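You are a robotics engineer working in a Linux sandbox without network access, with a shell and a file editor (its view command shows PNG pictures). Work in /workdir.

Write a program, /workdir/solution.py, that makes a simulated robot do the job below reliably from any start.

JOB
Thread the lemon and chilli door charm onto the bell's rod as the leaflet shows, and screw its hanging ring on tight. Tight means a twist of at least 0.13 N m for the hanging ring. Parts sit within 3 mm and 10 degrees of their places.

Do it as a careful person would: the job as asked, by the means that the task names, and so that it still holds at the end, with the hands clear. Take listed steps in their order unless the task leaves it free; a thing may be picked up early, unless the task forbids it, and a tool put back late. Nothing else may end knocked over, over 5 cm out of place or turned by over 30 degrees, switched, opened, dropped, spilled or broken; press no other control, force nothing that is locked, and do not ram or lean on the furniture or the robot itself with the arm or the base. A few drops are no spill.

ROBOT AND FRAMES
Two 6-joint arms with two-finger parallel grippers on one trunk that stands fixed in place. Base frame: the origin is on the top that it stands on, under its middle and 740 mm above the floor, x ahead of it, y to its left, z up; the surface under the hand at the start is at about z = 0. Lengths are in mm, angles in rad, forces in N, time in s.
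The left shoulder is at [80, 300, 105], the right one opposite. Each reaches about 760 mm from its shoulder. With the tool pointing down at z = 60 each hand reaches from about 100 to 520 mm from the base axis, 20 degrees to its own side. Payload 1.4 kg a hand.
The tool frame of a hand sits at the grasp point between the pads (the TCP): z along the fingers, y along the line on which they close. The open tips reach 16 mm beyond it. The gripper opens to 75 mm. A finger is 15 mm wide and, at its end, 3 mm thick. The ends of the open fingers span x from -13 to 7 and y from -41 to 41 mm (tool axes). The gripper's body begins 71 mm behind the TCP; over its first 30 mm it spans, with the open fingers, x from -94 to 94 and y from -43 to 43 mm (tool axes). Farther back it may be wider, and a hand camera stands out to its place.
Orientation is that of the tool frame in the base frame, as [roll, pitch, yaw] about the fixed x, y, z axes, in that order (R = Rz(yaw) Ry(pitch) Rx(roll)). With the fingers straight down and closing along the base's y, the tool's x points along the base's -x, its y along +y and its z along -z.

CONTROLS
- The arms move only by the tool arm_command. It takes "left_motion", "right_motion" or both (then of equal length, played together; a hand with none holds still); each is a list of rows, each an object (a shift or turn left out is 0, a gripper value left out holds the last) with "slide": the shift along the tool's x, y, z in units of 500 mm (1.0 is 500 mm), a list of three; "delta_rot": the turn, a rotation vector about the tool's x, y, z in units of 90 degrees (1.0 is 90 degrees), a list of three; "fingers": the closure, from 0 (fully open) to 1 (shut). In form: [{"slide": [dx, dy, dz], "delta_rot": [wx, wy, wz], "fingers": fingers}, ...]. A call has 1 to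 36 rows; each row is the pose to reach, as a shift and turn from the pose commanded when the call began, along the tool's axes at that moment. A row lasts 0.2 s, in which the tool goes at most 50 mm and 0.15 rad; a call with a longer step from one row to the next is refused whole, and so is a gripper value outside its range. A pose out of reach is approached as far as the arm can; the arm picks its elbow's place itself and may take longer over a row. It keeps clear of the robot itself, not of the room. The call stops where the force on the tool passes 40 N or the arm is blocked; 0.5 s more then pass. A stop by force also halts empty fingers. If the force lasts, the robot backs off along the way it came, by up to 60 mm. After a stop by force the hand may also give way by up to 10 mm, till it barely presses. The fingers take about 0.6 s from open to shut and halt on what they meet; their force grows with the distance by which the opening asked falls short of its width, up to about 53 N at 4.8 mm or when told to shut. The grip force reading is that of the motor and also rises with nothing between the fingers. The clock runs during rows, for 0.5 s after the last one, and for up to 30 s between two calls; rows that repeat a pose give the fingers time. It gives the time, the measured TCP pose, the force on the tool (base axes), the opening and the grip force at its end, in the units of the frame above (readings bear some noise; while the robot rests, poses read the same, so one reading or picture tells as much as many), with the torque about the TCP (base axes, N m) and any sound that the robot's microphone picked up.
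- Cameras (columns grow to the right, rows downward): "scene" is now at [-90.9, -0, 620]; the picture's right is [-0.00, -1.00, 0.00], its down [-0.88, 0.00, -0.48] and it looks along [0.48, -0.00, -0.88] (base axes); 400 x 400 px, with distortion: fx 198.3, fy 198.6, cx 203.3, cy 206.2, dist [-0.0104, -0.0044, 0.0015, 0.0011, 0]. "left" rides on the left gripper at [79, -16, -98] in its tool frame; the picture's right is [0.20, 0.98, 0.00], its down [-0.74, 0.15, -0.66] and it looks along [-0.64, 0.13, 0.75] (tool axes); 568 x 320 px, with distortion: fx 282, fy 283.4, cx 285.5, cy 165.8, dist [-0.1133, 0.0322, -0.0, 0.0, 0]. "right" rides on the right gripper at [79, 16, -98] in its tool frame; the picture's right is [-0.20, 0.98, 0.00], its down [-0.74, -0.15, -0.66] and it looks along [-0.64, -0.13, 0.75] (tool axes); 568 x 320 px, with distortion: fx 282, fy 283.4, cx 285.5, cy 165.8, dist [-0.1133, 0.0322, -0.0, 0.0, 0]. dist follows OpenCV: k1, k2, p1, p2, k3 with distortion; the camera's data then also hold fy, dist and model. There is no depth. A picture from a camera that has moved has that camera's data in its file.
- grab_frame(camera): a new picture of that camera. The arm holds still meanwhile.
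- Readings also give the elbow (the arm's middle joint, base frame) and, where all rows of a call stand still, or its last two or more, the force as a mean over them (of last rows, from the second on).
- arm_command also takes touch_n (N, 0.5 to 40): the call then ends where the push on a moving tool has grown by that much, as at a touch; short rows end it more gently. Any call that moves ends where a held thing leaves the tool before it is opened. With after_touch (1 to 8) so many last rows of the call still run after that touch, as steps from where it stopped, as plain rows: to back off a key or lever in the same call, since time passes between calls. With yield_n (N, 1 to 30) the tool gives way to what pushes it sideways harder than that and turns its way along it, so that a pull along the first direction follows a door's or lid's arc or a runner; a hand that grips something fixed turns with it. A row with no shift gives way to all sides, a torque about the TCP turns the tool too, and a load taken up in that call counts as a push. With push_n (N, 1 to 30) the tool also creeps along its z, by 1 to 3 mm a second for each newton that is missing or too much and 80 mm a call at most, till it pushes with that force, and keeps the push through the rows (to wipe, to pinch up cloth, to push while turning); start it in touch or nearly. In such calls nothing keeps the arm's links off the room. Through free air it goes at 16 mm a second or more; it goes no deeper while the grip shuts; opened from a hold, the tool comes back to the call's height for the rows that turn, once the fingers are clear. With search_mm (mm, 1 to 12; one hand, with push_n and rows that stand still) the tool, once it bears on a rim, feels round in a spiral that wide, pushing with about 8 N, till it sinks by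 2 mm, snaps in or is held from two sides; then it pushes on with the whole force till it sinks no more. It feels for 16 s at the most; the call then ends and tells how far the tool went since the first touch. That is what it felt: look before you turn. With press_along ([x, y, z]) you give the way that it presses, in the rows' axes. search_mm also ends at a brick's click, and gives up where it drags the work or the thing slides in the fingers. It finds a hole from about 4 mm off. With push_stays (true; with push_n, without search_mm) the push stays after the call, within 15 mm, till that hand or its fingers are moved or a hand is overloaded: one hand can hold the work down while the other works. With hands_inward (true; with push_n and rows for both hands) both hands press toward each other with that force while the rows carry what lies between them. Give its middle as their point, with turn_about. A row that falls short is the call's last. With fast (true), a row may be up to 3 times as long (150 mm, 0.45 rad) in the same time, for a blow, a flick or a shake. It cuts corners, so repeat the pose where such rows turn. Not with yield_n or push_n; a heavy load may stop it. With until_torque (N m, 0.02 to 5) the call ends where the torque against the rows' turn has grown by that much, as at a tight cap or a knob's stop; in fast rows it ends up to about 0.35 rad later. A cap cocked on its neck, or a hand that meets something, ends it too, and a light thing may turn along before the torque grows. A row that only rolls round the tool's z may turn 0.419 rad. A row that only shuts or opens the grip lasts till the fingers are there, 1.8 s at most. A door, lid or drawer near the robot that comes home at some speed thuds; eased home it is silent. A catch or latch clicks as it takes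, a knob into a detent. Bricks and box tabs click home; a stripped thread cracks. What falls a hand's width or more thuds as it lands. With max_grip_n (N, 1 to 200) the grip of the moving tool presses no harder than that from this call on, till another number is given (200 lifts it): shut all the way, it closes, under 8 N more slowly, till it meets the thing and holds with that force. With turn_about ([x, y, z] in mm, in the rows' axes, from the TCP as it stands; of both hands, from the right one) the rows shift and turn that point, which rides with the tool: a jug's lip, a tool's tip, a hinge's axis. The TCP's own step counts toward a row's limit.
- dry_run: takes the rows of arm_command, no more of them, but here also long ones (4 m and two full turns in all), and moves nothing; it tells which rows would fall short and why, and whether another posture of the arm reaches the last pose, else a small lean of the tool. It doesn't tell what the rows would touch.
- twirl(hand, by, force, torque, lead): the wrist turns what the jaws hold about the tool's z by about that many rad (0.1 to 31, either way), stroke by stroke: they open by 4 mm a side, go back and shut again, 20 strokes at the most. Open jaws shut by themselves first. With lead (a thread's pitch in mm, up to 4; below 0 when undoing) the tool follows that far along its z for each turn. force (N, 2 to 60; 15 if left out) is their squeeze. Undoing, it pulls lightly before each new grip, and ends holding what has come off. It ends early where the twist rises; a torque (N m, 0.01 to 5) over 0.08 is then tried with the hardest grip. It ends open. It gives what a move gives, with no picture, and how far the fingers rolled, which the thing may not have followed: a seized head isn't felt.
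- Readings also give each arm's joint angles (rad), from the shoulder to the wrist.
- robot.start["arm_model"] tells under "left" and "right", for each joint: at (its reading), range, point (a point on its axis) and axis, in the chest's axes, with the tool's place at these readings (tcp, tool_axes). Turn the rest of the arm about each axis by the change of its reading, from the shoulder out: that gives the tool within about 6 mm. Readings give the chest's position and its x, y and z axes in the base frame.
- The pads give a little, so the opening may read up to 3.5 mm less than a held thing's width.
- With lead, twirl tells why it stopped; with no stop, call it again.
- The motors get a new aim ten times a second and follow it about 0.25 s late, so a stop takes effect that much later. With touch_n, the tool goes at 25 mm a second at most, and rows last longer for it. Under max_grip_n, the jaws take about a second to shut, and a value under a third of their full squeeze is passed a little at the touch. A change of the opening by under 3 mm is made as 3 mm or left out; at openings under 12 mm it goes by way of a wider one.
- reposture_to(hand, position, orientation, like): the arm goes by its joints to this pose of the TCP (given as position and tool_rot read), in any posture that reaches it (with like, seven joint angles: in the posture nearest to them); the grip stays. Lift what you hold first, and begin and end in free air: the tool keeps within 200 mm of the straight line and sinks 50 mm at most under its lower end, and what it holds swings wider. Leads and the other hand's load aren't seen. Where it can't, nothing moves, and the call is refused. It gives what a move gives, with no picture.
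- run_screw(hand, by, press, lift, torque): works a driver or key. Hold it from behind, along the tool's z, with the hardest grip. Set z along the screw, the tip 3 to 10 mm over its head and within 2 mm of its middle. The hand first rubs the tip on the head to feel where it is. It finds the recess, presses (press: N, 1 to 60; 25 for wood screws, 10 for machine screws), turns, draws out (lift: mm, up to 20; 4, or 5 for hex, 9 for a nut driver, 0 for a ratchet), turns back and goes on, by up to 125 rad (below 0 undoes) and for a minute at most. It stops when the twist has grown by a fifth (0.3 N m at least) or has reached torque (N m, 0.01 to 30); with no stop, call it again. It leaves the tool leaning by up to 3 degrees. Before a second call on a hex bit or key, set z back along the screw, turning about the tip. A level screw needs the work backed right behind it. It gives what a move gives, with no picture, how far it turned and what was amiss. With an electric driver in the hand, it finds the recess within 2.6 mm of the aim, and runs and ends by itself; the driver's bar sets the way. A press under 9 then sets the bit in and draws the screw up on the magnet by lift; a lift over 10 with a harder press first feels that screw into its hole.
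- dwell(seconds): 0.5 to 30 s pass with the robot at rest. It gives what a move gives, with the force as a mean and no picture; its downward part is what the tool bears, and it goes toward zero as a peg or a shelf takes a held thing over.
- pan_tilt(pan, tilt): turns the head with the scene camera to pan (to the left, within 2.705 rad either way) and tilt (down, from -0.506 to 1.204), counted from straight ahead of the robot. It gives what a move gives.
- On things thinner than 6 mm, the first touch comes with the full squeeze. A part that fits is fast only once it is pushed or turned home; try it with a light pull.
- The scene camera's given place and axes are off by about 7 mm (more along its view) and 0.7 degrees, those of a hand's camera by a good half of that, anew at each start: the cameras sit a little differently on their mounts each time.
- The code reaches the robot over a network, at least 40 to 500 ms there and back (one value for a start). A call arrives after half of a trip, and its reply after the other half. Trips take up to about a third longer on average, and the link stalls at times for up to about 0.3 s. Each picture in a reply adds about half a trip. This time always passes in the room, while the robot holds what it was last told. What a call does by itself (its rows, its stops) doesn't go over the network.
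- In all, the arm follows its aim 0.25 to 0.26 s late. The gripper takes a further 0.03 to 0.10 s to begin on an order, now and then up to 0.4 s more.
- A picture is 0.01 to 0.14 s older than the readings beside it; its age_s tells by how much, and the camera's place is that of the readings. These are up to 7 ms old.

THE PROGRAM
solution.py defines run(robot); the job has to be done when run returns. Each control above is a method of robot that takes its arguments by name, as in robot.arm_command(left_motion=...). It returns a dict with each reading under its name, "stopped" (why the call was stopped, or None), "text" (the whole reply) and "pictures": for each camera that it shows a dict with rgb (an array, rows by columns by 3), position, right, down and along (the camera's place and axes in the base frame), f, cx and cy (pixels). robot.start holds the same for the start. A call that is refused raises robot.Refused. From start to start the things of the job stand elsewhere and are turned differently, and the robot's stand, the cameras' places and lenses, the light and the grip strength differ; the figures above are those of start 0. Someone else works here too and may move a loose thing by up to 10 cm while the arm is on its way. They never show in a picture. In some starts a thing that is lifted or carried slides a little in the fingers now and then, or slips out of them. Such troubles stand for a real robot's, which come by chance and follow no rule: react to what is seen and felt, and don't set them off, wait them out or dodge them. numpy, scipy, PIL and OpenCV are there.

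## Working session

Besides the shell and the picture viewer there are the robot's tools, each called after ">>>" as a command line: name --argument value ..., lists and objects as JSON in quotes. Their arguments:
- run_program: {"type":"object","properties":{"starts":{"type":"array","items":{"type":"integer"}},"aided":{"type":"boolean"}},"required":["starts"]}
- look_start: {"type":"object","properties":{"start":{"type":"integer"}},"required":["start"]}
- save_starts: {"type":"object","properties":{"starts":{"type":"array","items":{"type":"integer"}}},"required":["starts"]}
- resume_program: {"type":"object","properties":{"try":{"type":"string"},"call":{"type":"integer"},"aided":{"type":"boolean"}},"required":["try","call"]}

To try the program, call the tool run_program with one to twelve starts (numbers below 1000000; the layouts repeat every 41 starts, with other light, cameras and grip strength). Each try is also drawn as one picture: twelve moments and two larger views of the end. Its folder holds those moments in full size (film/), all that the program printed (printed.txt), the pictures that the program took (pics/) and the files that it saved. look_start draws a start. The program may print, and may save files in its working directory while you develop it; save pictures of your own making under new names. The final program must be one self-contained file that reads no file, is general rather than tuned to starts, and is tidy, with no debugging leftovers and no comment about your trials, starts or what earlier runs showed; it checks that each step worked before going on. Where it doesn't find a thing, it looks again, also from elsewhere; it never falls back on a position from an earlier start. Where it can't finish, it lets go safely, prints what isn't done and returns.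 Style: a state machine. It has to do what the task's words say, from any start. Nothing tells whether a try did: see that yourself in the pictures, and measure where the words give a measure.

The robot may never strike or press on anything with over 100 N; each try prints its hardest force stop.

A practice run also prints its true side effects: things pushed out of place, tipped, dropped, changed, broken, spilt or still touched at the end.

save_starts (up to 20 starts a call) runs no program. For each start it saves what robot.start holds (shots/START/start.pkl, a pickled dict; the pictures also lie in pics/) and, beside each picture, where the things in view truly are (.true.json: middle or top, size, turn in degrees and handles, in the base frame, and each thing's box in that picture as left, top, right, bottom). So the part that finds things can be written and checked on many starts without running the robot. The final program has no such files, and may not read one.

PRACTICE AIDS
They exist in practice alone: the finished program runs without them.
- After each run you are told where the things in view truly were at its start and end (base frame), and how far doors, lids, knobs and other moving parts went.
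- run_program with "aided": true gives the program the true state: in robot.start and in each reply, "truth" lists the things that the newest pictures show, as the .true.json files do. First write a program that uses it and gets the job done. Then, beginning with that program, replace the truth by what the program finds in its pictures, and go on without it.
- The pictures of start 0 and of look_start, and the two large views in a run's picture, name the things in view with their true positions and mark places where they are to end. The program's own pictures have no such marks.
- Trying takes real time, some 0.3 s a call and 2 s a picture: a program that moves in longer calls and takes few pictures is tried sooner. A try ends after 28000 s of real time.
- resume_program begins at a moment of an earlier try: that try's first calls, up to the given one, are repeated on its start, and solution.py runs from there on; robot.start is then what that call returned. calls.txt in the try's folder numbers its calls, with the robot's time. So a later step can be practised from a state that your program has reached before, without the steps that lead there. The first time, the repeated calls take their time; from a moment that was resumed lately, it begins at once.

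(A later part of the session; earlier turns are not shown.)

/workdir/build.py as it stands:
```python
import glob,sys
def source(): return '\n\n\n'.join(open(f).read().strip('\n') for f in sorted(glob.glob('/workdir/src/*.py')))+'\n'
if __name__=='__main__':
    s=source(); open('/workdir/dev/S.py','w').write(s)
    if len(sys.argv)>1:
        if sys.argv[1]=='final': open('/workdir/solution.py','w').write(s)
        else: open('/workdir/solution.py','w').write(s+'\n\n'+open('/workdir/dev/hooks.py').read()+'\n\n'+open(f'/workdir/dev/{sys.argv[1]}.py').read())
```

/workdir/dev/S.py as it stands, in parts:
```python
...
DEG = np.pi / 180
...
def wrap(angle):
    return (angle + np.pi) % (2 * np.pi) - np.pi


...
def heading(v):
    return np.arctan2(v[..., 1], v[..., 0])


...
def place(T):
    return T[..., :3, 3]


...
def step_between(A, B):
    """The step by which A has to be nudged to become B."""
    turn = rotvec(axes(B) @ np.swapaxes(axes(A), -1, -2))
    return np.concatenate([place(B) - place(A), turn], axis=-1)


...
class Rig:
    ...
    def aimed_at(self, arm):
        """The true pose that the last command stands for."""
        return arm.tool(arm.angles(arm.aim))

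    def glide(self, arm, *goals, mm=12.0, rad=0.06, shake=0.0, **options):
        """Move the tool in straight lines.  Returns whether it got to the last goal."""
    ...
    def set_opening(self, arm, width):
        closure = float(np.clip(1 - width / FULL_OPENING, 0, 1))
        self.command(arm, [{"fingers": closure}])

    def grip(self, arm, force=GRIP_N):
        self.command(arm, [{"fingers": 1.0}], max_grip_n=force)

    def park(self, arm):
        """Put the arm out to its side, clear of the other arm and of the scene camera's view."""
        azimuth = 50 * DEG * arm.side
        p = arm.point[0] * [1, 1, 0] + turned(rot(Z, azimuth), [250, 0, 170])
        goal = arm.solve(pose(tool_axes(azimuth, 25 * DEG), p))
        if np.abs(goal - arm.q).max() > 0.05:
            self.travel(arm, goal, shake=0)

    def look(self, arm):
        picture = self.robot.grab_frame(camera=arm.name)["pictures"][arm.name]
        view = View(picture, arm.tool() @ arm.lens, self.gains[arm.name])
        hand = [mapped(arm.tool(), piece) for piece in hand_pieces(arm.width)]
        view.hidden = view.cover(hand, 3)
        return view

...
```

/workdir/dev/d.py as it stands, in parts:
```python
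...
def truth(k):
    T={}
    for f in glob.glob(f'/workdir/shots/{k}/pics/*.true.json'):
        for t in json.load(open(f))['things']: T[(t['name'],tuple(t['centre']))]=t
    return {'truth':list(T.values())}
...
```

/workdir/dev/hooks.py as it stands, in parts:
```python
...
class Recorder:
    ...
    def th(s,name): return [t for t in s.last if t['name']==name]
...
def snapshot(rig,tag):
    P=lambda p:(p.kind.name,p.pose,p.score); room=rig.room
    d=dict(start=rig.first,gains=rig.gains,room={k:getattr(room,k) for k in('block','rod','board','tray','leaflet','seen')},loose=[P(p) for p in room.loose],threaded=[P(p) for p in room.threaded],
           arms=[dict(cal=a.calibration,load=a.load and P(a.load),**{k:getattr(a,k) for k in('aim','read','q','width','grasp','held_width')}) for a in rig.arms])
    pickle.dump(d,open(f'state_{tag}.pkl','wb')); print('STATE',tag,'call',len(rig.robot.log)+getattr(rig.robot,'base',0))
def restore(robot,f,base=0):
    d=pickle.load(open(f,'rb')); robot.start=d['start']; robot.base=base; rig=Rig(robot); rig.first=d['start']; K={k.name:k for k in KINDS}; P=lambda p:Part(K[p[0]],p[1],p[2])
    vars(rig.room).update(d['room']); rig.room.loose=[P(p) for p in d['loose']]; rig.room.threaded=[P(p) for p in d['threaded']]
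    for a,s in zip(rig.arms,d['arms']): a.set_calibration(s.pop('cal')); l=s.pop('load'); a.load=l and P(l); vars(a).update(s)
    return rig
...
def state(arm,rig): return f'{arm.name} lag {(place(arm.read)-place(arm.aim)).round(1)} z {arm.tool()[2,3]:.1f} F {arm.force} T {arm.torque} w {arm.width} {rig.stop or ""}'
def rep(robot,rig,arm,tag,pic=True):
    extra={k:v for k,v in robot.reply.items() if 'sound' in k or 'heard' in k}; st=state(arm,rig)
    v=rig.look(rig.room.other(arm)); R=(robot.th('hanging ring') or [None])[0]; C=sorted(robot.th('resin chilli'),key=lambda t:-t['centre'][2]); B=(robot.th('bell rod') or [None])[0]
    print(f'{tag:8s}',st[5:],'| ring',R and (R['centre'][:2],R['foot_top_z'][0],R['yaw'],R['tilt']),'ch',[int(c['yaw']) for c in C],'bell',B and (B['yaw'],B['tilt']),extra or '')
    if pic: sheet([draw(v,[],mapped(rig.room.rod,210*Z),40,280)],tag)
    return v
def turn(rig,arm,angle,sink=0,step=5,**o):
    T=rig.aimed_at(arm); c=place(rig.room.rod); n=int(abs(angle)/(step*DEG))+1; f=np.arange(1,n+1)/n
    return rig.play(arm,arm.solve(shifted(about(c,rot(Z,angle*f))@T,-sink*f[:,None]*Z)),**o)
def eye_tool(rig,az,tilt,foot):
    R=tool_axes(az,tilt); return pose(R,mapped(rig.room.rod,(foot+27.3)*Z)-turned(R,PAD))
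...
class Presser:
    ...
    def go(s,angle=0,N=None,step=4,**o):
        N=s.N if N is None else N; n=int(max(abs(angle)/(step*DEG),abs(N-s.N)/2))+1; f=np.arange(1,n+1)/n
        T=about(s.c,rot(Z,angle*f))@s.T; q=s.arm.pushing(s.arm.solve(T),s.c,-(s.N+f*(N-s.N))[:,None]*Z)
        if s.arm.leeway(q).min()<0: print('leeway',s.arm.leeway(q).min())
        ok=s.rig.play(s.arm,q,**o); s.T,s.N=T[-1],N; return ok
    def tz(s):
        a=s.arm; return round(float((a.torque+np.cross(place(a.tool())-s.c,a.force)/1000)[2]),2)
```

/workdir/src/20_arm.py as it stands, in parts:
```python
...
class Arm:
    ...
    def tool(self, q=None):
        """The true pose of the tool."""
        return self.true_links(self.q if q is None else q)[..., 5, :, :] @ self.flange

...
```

```bash
cd /workdir && sed -i 's/    v=rig.look(rig.room.other(arm)); R=(robot.th/    v=rig.look(arm if OWN else rig.room.other(arm)); R=(robot.th/; s/^def rep(robot/OWN=False\ndef rep(robot/' dev/hooks.py && cat > dev/e4.py <<'E'
OWN=True
@recorded
def run(robot):
    rig=restore(robot,'/workdir/runs/020_start10/state_g15.pkl',432); room=rig.room; arm=rig.arms[0]
    rig.park(rig.arms[1])
    rig.grip(arm,200); P=Presser(rig,arm)
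    def R(tag): rep(robot,rig,arm,tag,tag in('N16','turn4','turn8')); print('         tz',P.tz(),'off',step_between(P.T,arm.tool())[:3].round(1),(step_between(P.T,arm.tool())[3:]/DEG).round(1))
    for N in (16,): P.go(0,N); R(f'N{N}')
    for j in range(9): P.go(-10*DEG); R(f'turn{j}')
    P.go(0,0); R('free'); snapshot(rig,'a')
E
python build.py e4
```

```text
(no output)
```

>>> resume_program --try "020_start10" --call 432 --aided true

```text
start 10: the program ran to its end; ended at 951 s after 24 calls; force stops 0; side effects: charm ring is still touched; picture: runs/023_start10/film.png
truly, at the start (base frame, mm): coal bead middle [229.0, 249.0, 18.0], turned 174.0 degrees; resin lemon middle [228.0, 185.0, 35.0], turned -57.0 degrees; resin chilli middle [192.0, -208.0, 11.0], turned -84.0 degrees; resin chilli middle [321.0, -209.0, 11.0], turned -95.0 degrees; resin chilli middle [231.0, -211.0, 11.0], turned 86.0 degrees; resin chilli middle [278.0, -209.0, 11.0], turned -86.0 degrees; resin chilli middle [360.0, -211.0, 11.0], turned 94.0 degrees; hanging ring middle [190.0, 96.0, 11.0], turned 129.0 degrees; chilli tray middle [276.0, -210.0, 6.0], turned -90.0 degrees; lemon board middle [246.0, 190.0, 12.0], turned -90.0 degrees; charm leaflet middle [547.0, 90.0, 133.0], turned -93.0 degrees; bell rod middle [236.0, -10.0, 114.0], turned -90.0 degrees; threading block middle [236.0, -10.0, 14.0], turned -90.0 degrees
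truly, at the end (base frame, mm): resin lemon middle [236.0, -10.0, 101.0], turned -174.0 degrees; resin chilli middle [237.0, -14.0, 133.0], turned -109.0 degrees; resin chilli middle [237.0, -6.0, 147.0], turned 60.0 degrees; resin chilli middle [236.0, -14.0, 189.0], turned -122.0 degrees; resin chilli middle [235.0, -6.0, 175.0], turned 76.0 degrees; resin chilli middle [237.0, -14.0, 161.0], turned -97.0 degrees; hanging ring middle [236.0, -10.0, 217.0], turned -2.0 degrees; bell rod middle [236.0, -10.0, 114.0], turned -107.0 degrees; threading block middle [236.0, -10.0, 14.0], turned -90.0 degrees; lemon board middle [246.0, 190.0, 12.0], turned -90.0 degrees; chilli tray middle [276.0, -210.0, 6.0], turned -90.0 degrees; charm leaflet middle [547.0, 90.0, 133.0], turned -93.0 degrees
-0.02 -0.08] w 28.1  | ring ([236.0, -10.0], 196.0, 86.0, 0) ch [-114, 84, -90, 68, -102] bell (-101.0, 0) 
         tz -0.09 off [-4.  -0.4 -1.6] [ 0.1  0.9 -0.7]
turn0    lag [ 24.1 -24.1  56.7] z 228.2 F [-1.6 -2.2 16.9] T [ 0.18 -0.21  0.15] w 28.1  | ring ([237.0, -10.0], 196.0, 77.0, 0) ch [-114, 83, -90, 67, -102] bell (-101.0, 0) 
         tz 0.17 off [-2.1  0.3 -2. ] [0.2 0.2 0.4]
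turn1    lag [ 23.2 -33.8  62.9] z 227.7 F [-0.6 -0.6 13.9] T [-0.06 -0.13  0.1 ] w 28.1  | ring ([236.0, -10.0], 196.0, 67.0, 0) ch [-114, 83, -90, 67, -102] bell (-101.0, 0) 
         tz 0.11 off [-3.   0.9 -2.5] [0.2 0.3 0.4]
turn2    lag [ 24.2 -42.1  69.1] z 227.2 F [-0.8  0.9 12. ] T [-0.1  -0.16  0.13] w 28.1  | ring ([237.0, -10.0], 196.0, 58.0, 0) ch [-115, 83, -90, 67, -102] bell (-101.0, 0) 
         tz 0.13 off [-2.9  1.5 -3. ] [0.3 0.7 0.7]
turn3    lag [ 25.9 -48.4  73.9] z 226.2 F [-1.2 -1.2 14.7] T [-0.07 -0.01  0.16] w 28.1  | ring ([237.0, -10.0], 196.0, 48.0, 0) ch [-115, 83, -91, 67, -103] bell (-101.0, 0) 
         tz 0.18 off [-2.6  1.9 -4. ] [0.3 0.9 0.8]
turn4    lag [ 27.7 -51.9  76.2] z 225.0 F [-0.7 -0.9 14.5] T [-0.03 -0.01  0.13] w 28.1  | ring ([236.0, -10.0], 196.0, 38.0, 0) ch [-115, 82, -91, 66, -103] bell (-102.0, 0) 
         tz 0.14 off [-2.3  2.1 -5.2] [0.5 1.  1. ]
turn5    lag [ 28.6 -52.3  75.5] z 223.9 F [-1.6  0.  11.6] T [-0.19 -0.05  0.2 ] w 28.1  | ring ([236.0, -10.0], 196.0, 28.0, 0) ch [-116, 82, -91, 66, -103] bell (-102.0, 0) 
         tz 0.21 off [-1.7  2.2 -6.3] [0.8 1.2 1.4]
turn6    lag [ 27.9 -49.4  72.8] z 223.9 F [-2.2 -0.9 12.9] T [-0.17 -0.04  0.22] w 28.1  | ring ([236.0, -10.0], 196.0, 18.0, 0) ch [-117, 81, -92, 65, -104] bell (-103.0, 0) 
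         tz 0.24 off [-0.8  2.8 -6.2] [0.9 1.3 1.5]
turn7    lag [ 22.7 -44.7  70.3] z 226.8 F [ 0.5  0.3 14.5] T [-0.1  -0.03  0.11] w 28.1  | ring ([236.0, -10.0], 196.0, 8.0, 0) ch [-118, 79, -94, 63, -106] bell (-104.0, 0) 
         tz 0.1 off [-2.   3.2 -3.4] [0.9 1.  1.6]
turn8    lag [ 18.  -39.   63.1] z 226.3 F [-2.3  0.5 12.9] T [-0.08  0.05  0.24] w 28.1  | ring ([236.0, -9.0], 196.0, -1.0, 0) ch [-120, 77, -96, 61, -108] bell (-106.0, 0) 
         tz 0.27 off [-0.2  3.7 -3.9] [1.3 0.8 2.3]
free     lag [-0.7  0.2  1. ] z 231.1 F [-1.   1.5  0. ] T [-0.07  0.   -0.02] w 28.1  | ring ([236.0, -10.0], 196.0, -2.0, 0) ch [-122, 76, -97, 60, -109] bell (-107.0, 0) 
         tz -0.01 off [-0.7  0.2  0.9] [-0.2  0.2  0.6]
STATE a call 456
calls 24 t 950.4 real 93 cpu 1
```

```bash
cd /workdir && cat > dev/e4.py <<'E'
OWN=True
@recorded
def run(robot):
    rig=restore(robot,'/workdir/runs/023_start10/state_a.pkl',456); room=rig.room; arm=rig.arms[0]
    foot=196; yaw=(175.5-16*90+2)*DEG; radial=heading(place(room.rod)-arm.point[0]); tilt=50*DEG
    def R(tag):
        a=f'{tag} tz {P.tz()} F {arm.force} off {step_between(P.T,arm.tool())[:3].round(1)} {(step_between(P.T,arm.tool())[3:]/DEG).round(1)} w {arm.width}'; e={k:v for k,v in robot.reply.items() if 'sound' in k or 'heard' in k}
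        rig.look(arm); r=robot.th('hanging ring')[0]; b=robot.th('bell rod'); c=max(robot.th('resin chilli'),key=lambda t:t['centre'][2])
        print(a,'ring',r['yaw'],r['tilt'],'bell',b and b[0]['yaw'],'rel',b and (r['yaw']-b[0]['yaw'])%360,'top',c['yaw'],e or '',rig.stop or '')
    for k,N in enumerate((16,24,30)):
        rig.set_opening(arm,45)
        az=radial+45*DEG+wrap(4*(yaw-radial-45*DEG))/4; now=heading(rig.aimed_at(arm)[:3,1])-np.pi/2
        turn(rig,arm,az-now,step=7); rig.glide(arm,eye_tool(rig,az,tilt,foot),shake=.9)
        rig.grip(arm,200); P=Presser(rig,arm); P.go(0,N); R(f'N{N}')
        for j in range(6):
            if not P.go(-15*DEG): R('stop'); return
            R(f't{j}')
        P.go(0,0); R('free'); snapshot(rig,f'b{k}'); yaw-=89*DEG
E
python build.py e4
```

```text
(no output)
```

>>> resume_program --try "023_start10" --call 456 --aided true

```text
start 10: the program ran to its end; ended at 991 s after 30 calls; force stops 0; side effects: none; picture: runs/024_start10/film.png
truly, at the start (base frame, mm): coal bead middle [229.0, 249.0, 18.0], turned 174.0 degrees; resin lemon middle [228.0, 185.0, 35.0], turned -57.0 degrees; resin chilli middle [192.0, -208.0, 11.0], turned -84.0 degrees; resin chilli middle [321.0, -209.0, 11.0], turned -95.0 degrees; resin chilli middle [231.0, -211.0, 11.0], turned 86.0 degrees; resin chilli middle [278.0, -209.0, 11.0], turned -86.0 degrees; resin chilli middle [360.0, -211.0, 11.0], turned 94.0 degrees; hanging ring middle [190.0, 96.0, 11.0], turned 129.0 degrees; chilli tray middle [276.0, -210.0, 6.0], turned -90.0 degrees; lemon board middle [246.0, 190.0, 12.0], turned -90.0 degrees; charm leaflet middle [547.0, 90.0, 133.0], turned -93.0 degrees; bell rod middle [236.0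, -10.0, 114.0], turned -90.0 degrees; threading block middle [236.0, -10.0, 14.0], turned -90.0 degrees
truly, at the end (base frame, mm): coal bead middle [234.0, -9.0, 68.0], turned 132.0 degrees; resin lemon middle [235.0, -10.0, 101.0], turned 136.0 degrees; resin chilli middle [232.0, -13.0, 133.0], turned -159.0 degrees; resin chilli middle [239.0, -7.0, 147.0], turned 10.0 degrees; resin chilli middle [232.0, -12.0, 189.0], turned -172.0 degrees; resin chilli middle [238.0, -6.0, 175.0], turned 26.0 degrees; resin chilli middle [233.0, -13.0, 161.0], turned -147.0 degrees; bell rod middle [235.0, -10.0, 114.0], turned -157.0 degrees; threading block middle [236.0, -10.0, 14.0], turned -90.0 degrees; lemon board middle [246.0, 190.0, 12.0], turned -90.0 degrees; chilli tray middle [276.0, -210.0, 6.0], turned -90.0 degrees; charm leaflet middle [547.0, 90.0, 133.0], turned -93.0 degrees
N16 tz -0.01 F [-0.9 -1.1 15.3] off [-2.8  0.4 -1.5] [ 0.1  0.8 -0.4] w 4.8 ring -2.0 0 bell -107.0 rel 105.0 top -122.0  
t0 tz 0.34 F [-1.6 -2.7 15. ] off [-2.4  0.6 -2.2] [-0.8  0.8  1.3] w 4.8 ring -13.0 0 bell -113.0 rel 100.0 top -127.0  
t1 tz 0.42 F [-0.9  1.8 12.2] off [-2.8  0.9 -4.6] [-0.2  1.2  1.6] w 4.8 ring -28.0 0 bell -121.0 rel 93.0 top -136.0  
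t2 tz 0.59 F [-3.  -2.7 13. ] off [-2.5  2.  -4.4] [-0.2  2.   1.7] w 4.8 ring -43.0 0 bell -126.0 rel 83.0 top -140.0  
t3 tz 0.41 F [-1.7 -1.7 14.4] off [-3.   2.6 -6.1] [0.5 2.  2.3] w 4.8 ring -58.0 0 bell -140.0 rel 82.0 top -155.0  
t4 tz 0.41 F [-2.3 -0.8 14.2] off [-2.2  2.4 -5.2] [0.6 2.  2.1] w 4.8 ring -73.0 0 bell -154.0 rel 81.0 top -169.0  
t5 tz 0.31 F [-1.7  1.  13.3] off [-1.2  2.9 -3.6] [1.1 1.5 2.2] w 4.8 ring -88.0 0 bell -169.0 rel 81.0 top 176.0  
free tz 0.03 F [-1.4  1.6 -1.9] off [-1.3 -0.1  0.7] [-0.2  0.7  0.8] w 4.8 ring -90.0 0 bell -170.0 rel 80.0 top 175.0  
STATE b0 call 476
N24 tz -0.08 F [ 1.1  1.1 20.2] off [-4.7 -0.8 -5.8] [ 0.9  1.4 -0.6] w 28.1 ring -90.0 0 bell -171.0 rel 81.0 top 174.0  
t0 tz 0.15 F [ 0.2 -2.  19.7] off [ -3.8   0.5 -10.5] [1.6 1.2 0.2] w 27.4 ring -91.0 0 bell -171.0 rel 80.0 top 174.0  
stop tz -0.05 F [ 0.3  0.2 -0.5] off [-40.7  61.9 -86.9] [24.9 13.6 -3.2] w 0.0 ring -75.0 0 bell -157.0 rel 82.0 top -172.0  stopped in row 4 (left hand): the held thing left the tool; the commanded pose is now the measured one
calls 30 t 990.4 real 109 cpu 1
```

```bash
cd /workdir && cat runs/024_start10/printed.txt
```

```text
N16 tz -0.01 F [-0.9 -1.1 15.3] off [-2.8  0.4 -1.5] [ 0.1  0.8 -0.4] w 4.8 ring -2.0 0 bell -107.0 rel 105.0 top -122.0  
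t0 tz 0.34 F [-1.6 -2.7 15. ] off [-2.4  0.6 -2.2] [-0.8  0.8  1.3] w 4.8 ring -13.0 0 bell -113.0 rel 100.0 top -127.0  
t1 tz 0.42 F [-0.9  1.8 12.2] off [-2.8  0.9 -4.6] [-0.2  1.2  1.6] w 4.8 ring -28.0 0 bell -121.0 rel 93.0 top -136.0  
t2 tz 0.59 F [-3.  -2.7 13. ] off [-2.5  2.  -4.4] [-0.2  2.   1.7] w 4.8 ring -43.0 0 bell -126.0 rel 83.0 top -140.0  
t3 tz 0.41 F [-1.7 -1.7 14.4] off [-3.   2.6 -6.1] [0.5 2.  2.3] w 4.8 ring -58.0 0 bell -140.0 rel 82.0 top -155.0  
t4 tz 0.41 F [-2.3 -0.8 14.2] off [-2.2  2.4 -5.2] [0.6 2.  2.1] w 4.8 ring -73.0 0 bell -154.0 rel 81.0 top -169.0  
t5 tz 0.31 F [-1.7  1.  13.3] off [-1.2  2.9 -3.6] [1.1 1.5 2.2] w 4.8 ring -88.0 0 bell -169.0 rel 81.0 top 176.0  
free tz 0.03 F [-1.4  1.6 -1.9] off [-1.3 -0.1  0.7] [-0.2  0.7  0.8] w 4.8 ring -90.0 0 bell -170.0 rel 80.0 top 175.0  
STATE b0 call 476
N24 tz -0.08 F [ 1.1  1.1 20.2] off [-4.7 -0.8 -5.8] [ 0.9  1.4 -0.6] w 28.1 ring -90.0 0 bell -171.0 rel 81.0 top 174.0  
t0 tz 0.15 F [ 0.2 -2.  19.7] off [ -3.8   0.5 -10.5] [1.6 1.2 0.2] w 27.4 ring -91.0 0 bell -171.0 rel 80.0 top 174.0  
stop tz -0.05 F [ 0.3  0.2 -0.5] off [-40.7  61.9 -86.9] [24.9 13.6 -3.2] w 0.0 ring -75.0 0 bell -157.0 rel 82.0 top -172.0  stopped in row 4 (left hand): the held thing left the tool; the commanded pose is now the measured one
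calls 30 t 990.4 real 109 cpu 1
```

```bash
cd /workdir
cd dev && python - <<'E'
from d import *
for k in range(41):
    T=truth(k); c=th(T,'resin chilli'); r=th(T,'hanging ring')
    print(k,[(t['centre'],t['tilt'],t['foot_top_z']) for t in c if t['tilt']>0],'ring',[(t['tilt'],t['foot_top_z']) for t in r])
E
```

```text
0 [] ring [(90, [-6.0, 21.0])]
1 [] ring [(100, [5.0, 27.0])]
2 [] ring [(104, [-5.0, 36.0])]
3 [] ring [(100, [5.0, 27.0])]
4 [] ring [(86, [-7.0, 24.0])]
5 [] ring [(90, [5.0, 20.0])]
6 [] ring [(83, [-7.0, 26.0])]
7 [] ring [(119, [-9.0, 35.0])]
8 [] ring [(100, [5.0, 27.0])]
9 [] ring [(87, [-7.0, 24.0])]
10 [] ring [(80, [-6.0, 27.0])]
11 [] ring [(88, [-7.0, 23.0])]
12 [] ring [(86, [-8.0, 25.0])]
13 [([262.0, -248.0, 12.0], 5, [3.0, 21.0])] ring [(100, [5.0, 27.0])]
14 [] ring [(76, [-1.0, 26.0])]
15 [] ring [(114, [-10.0, 37.0])]
16 [] ring [(122, [-8.0, 32.0])]
17 [] ring [(122, [-6.0, 30.0])]
18 [([170.0, -245.0, 9.0], 10, [-2.0, 19.0])] ring [(100, [-6.0, 18.0])]
19 [] ring [(100, [5.0, 27.0])]
20 [] ring [(110, [-8.0, 26.0])]
21 [] ring [(107, [-9.0, 34.0])]
22 [] ring [(100, [5.0, 27.0])]
23 [] ring [(85, [-8.0, 26.0])]
24 [] ring [(100, [5.0, 27.0])]
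25 [] ring [(100, [5.0, 27.0])]
26 [] ring [(110, [-2.0, 30.0])]
27 [] ring [(122, [-7.0, 32.0])]
28 [] ring [(100, [5.0, 27.0])]
29 [] ring [(100, [5.0, 27.0])]
30 [] ring [(79, [-6.0, 28.0])]
31 [] ring [(87, [-7.0, 23.0])]
32 [] ring [(104, [-3.0, 34.0])]
33 [] ring [(100, [5.0, 27.0])]
34 [] ring [(100, [5.0, 27.0])]
35 [] ring [(100, [5.0, 27.0])]
36 [] ring [(87, [-7.0, 24.0])]
37 [] ring [(100, [5.0, 27.0])]
38 [] ring [(100, [5.0, 27.0])]
39 [] ring [(85, [-8.0, 26.0])]
40 [] ring [(100, [-6.0, 18.0])]
```

```bash
cd /workdir && ls && wc -l src/* && cat build.py
```

```text
build.py
dev
pics
runs
shots
solution.py
src
start0
   24 src/00_head.py
  119 src/10_geom.py
  123 src/20_arm.py
  276 src/30_shapes.py
  218 src/40_vision.py
  202 src/50_room.py
  121 src/60_rig.py
  201 src/70_survey.py
  210 src/75_parts.py
  195 src/80_plan.py
  158 src/85_hands.py
 1847 total
import glob,sys
def source(): return '\n\n\n'.join(open(f).read().strip('\n') for f in sorted(glob.glob('/workdir/src/*.py')))+'\n'
if __name__=='__main__':
    s=source(); open('/workdir/dev/S.py','w').write(s)
    if len(sys.argv)>1:
        if sys.argv[1]=='final': open('/workdir/solution.py','w').write(s)
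        else: open('/workdir/solution.py','w').write(s+'\n\n'+open('/workdir/dev/hooks.py').read()+'\n\n'+open(f'/workdir/dev/{sys.argv[1]}.py').read())
```

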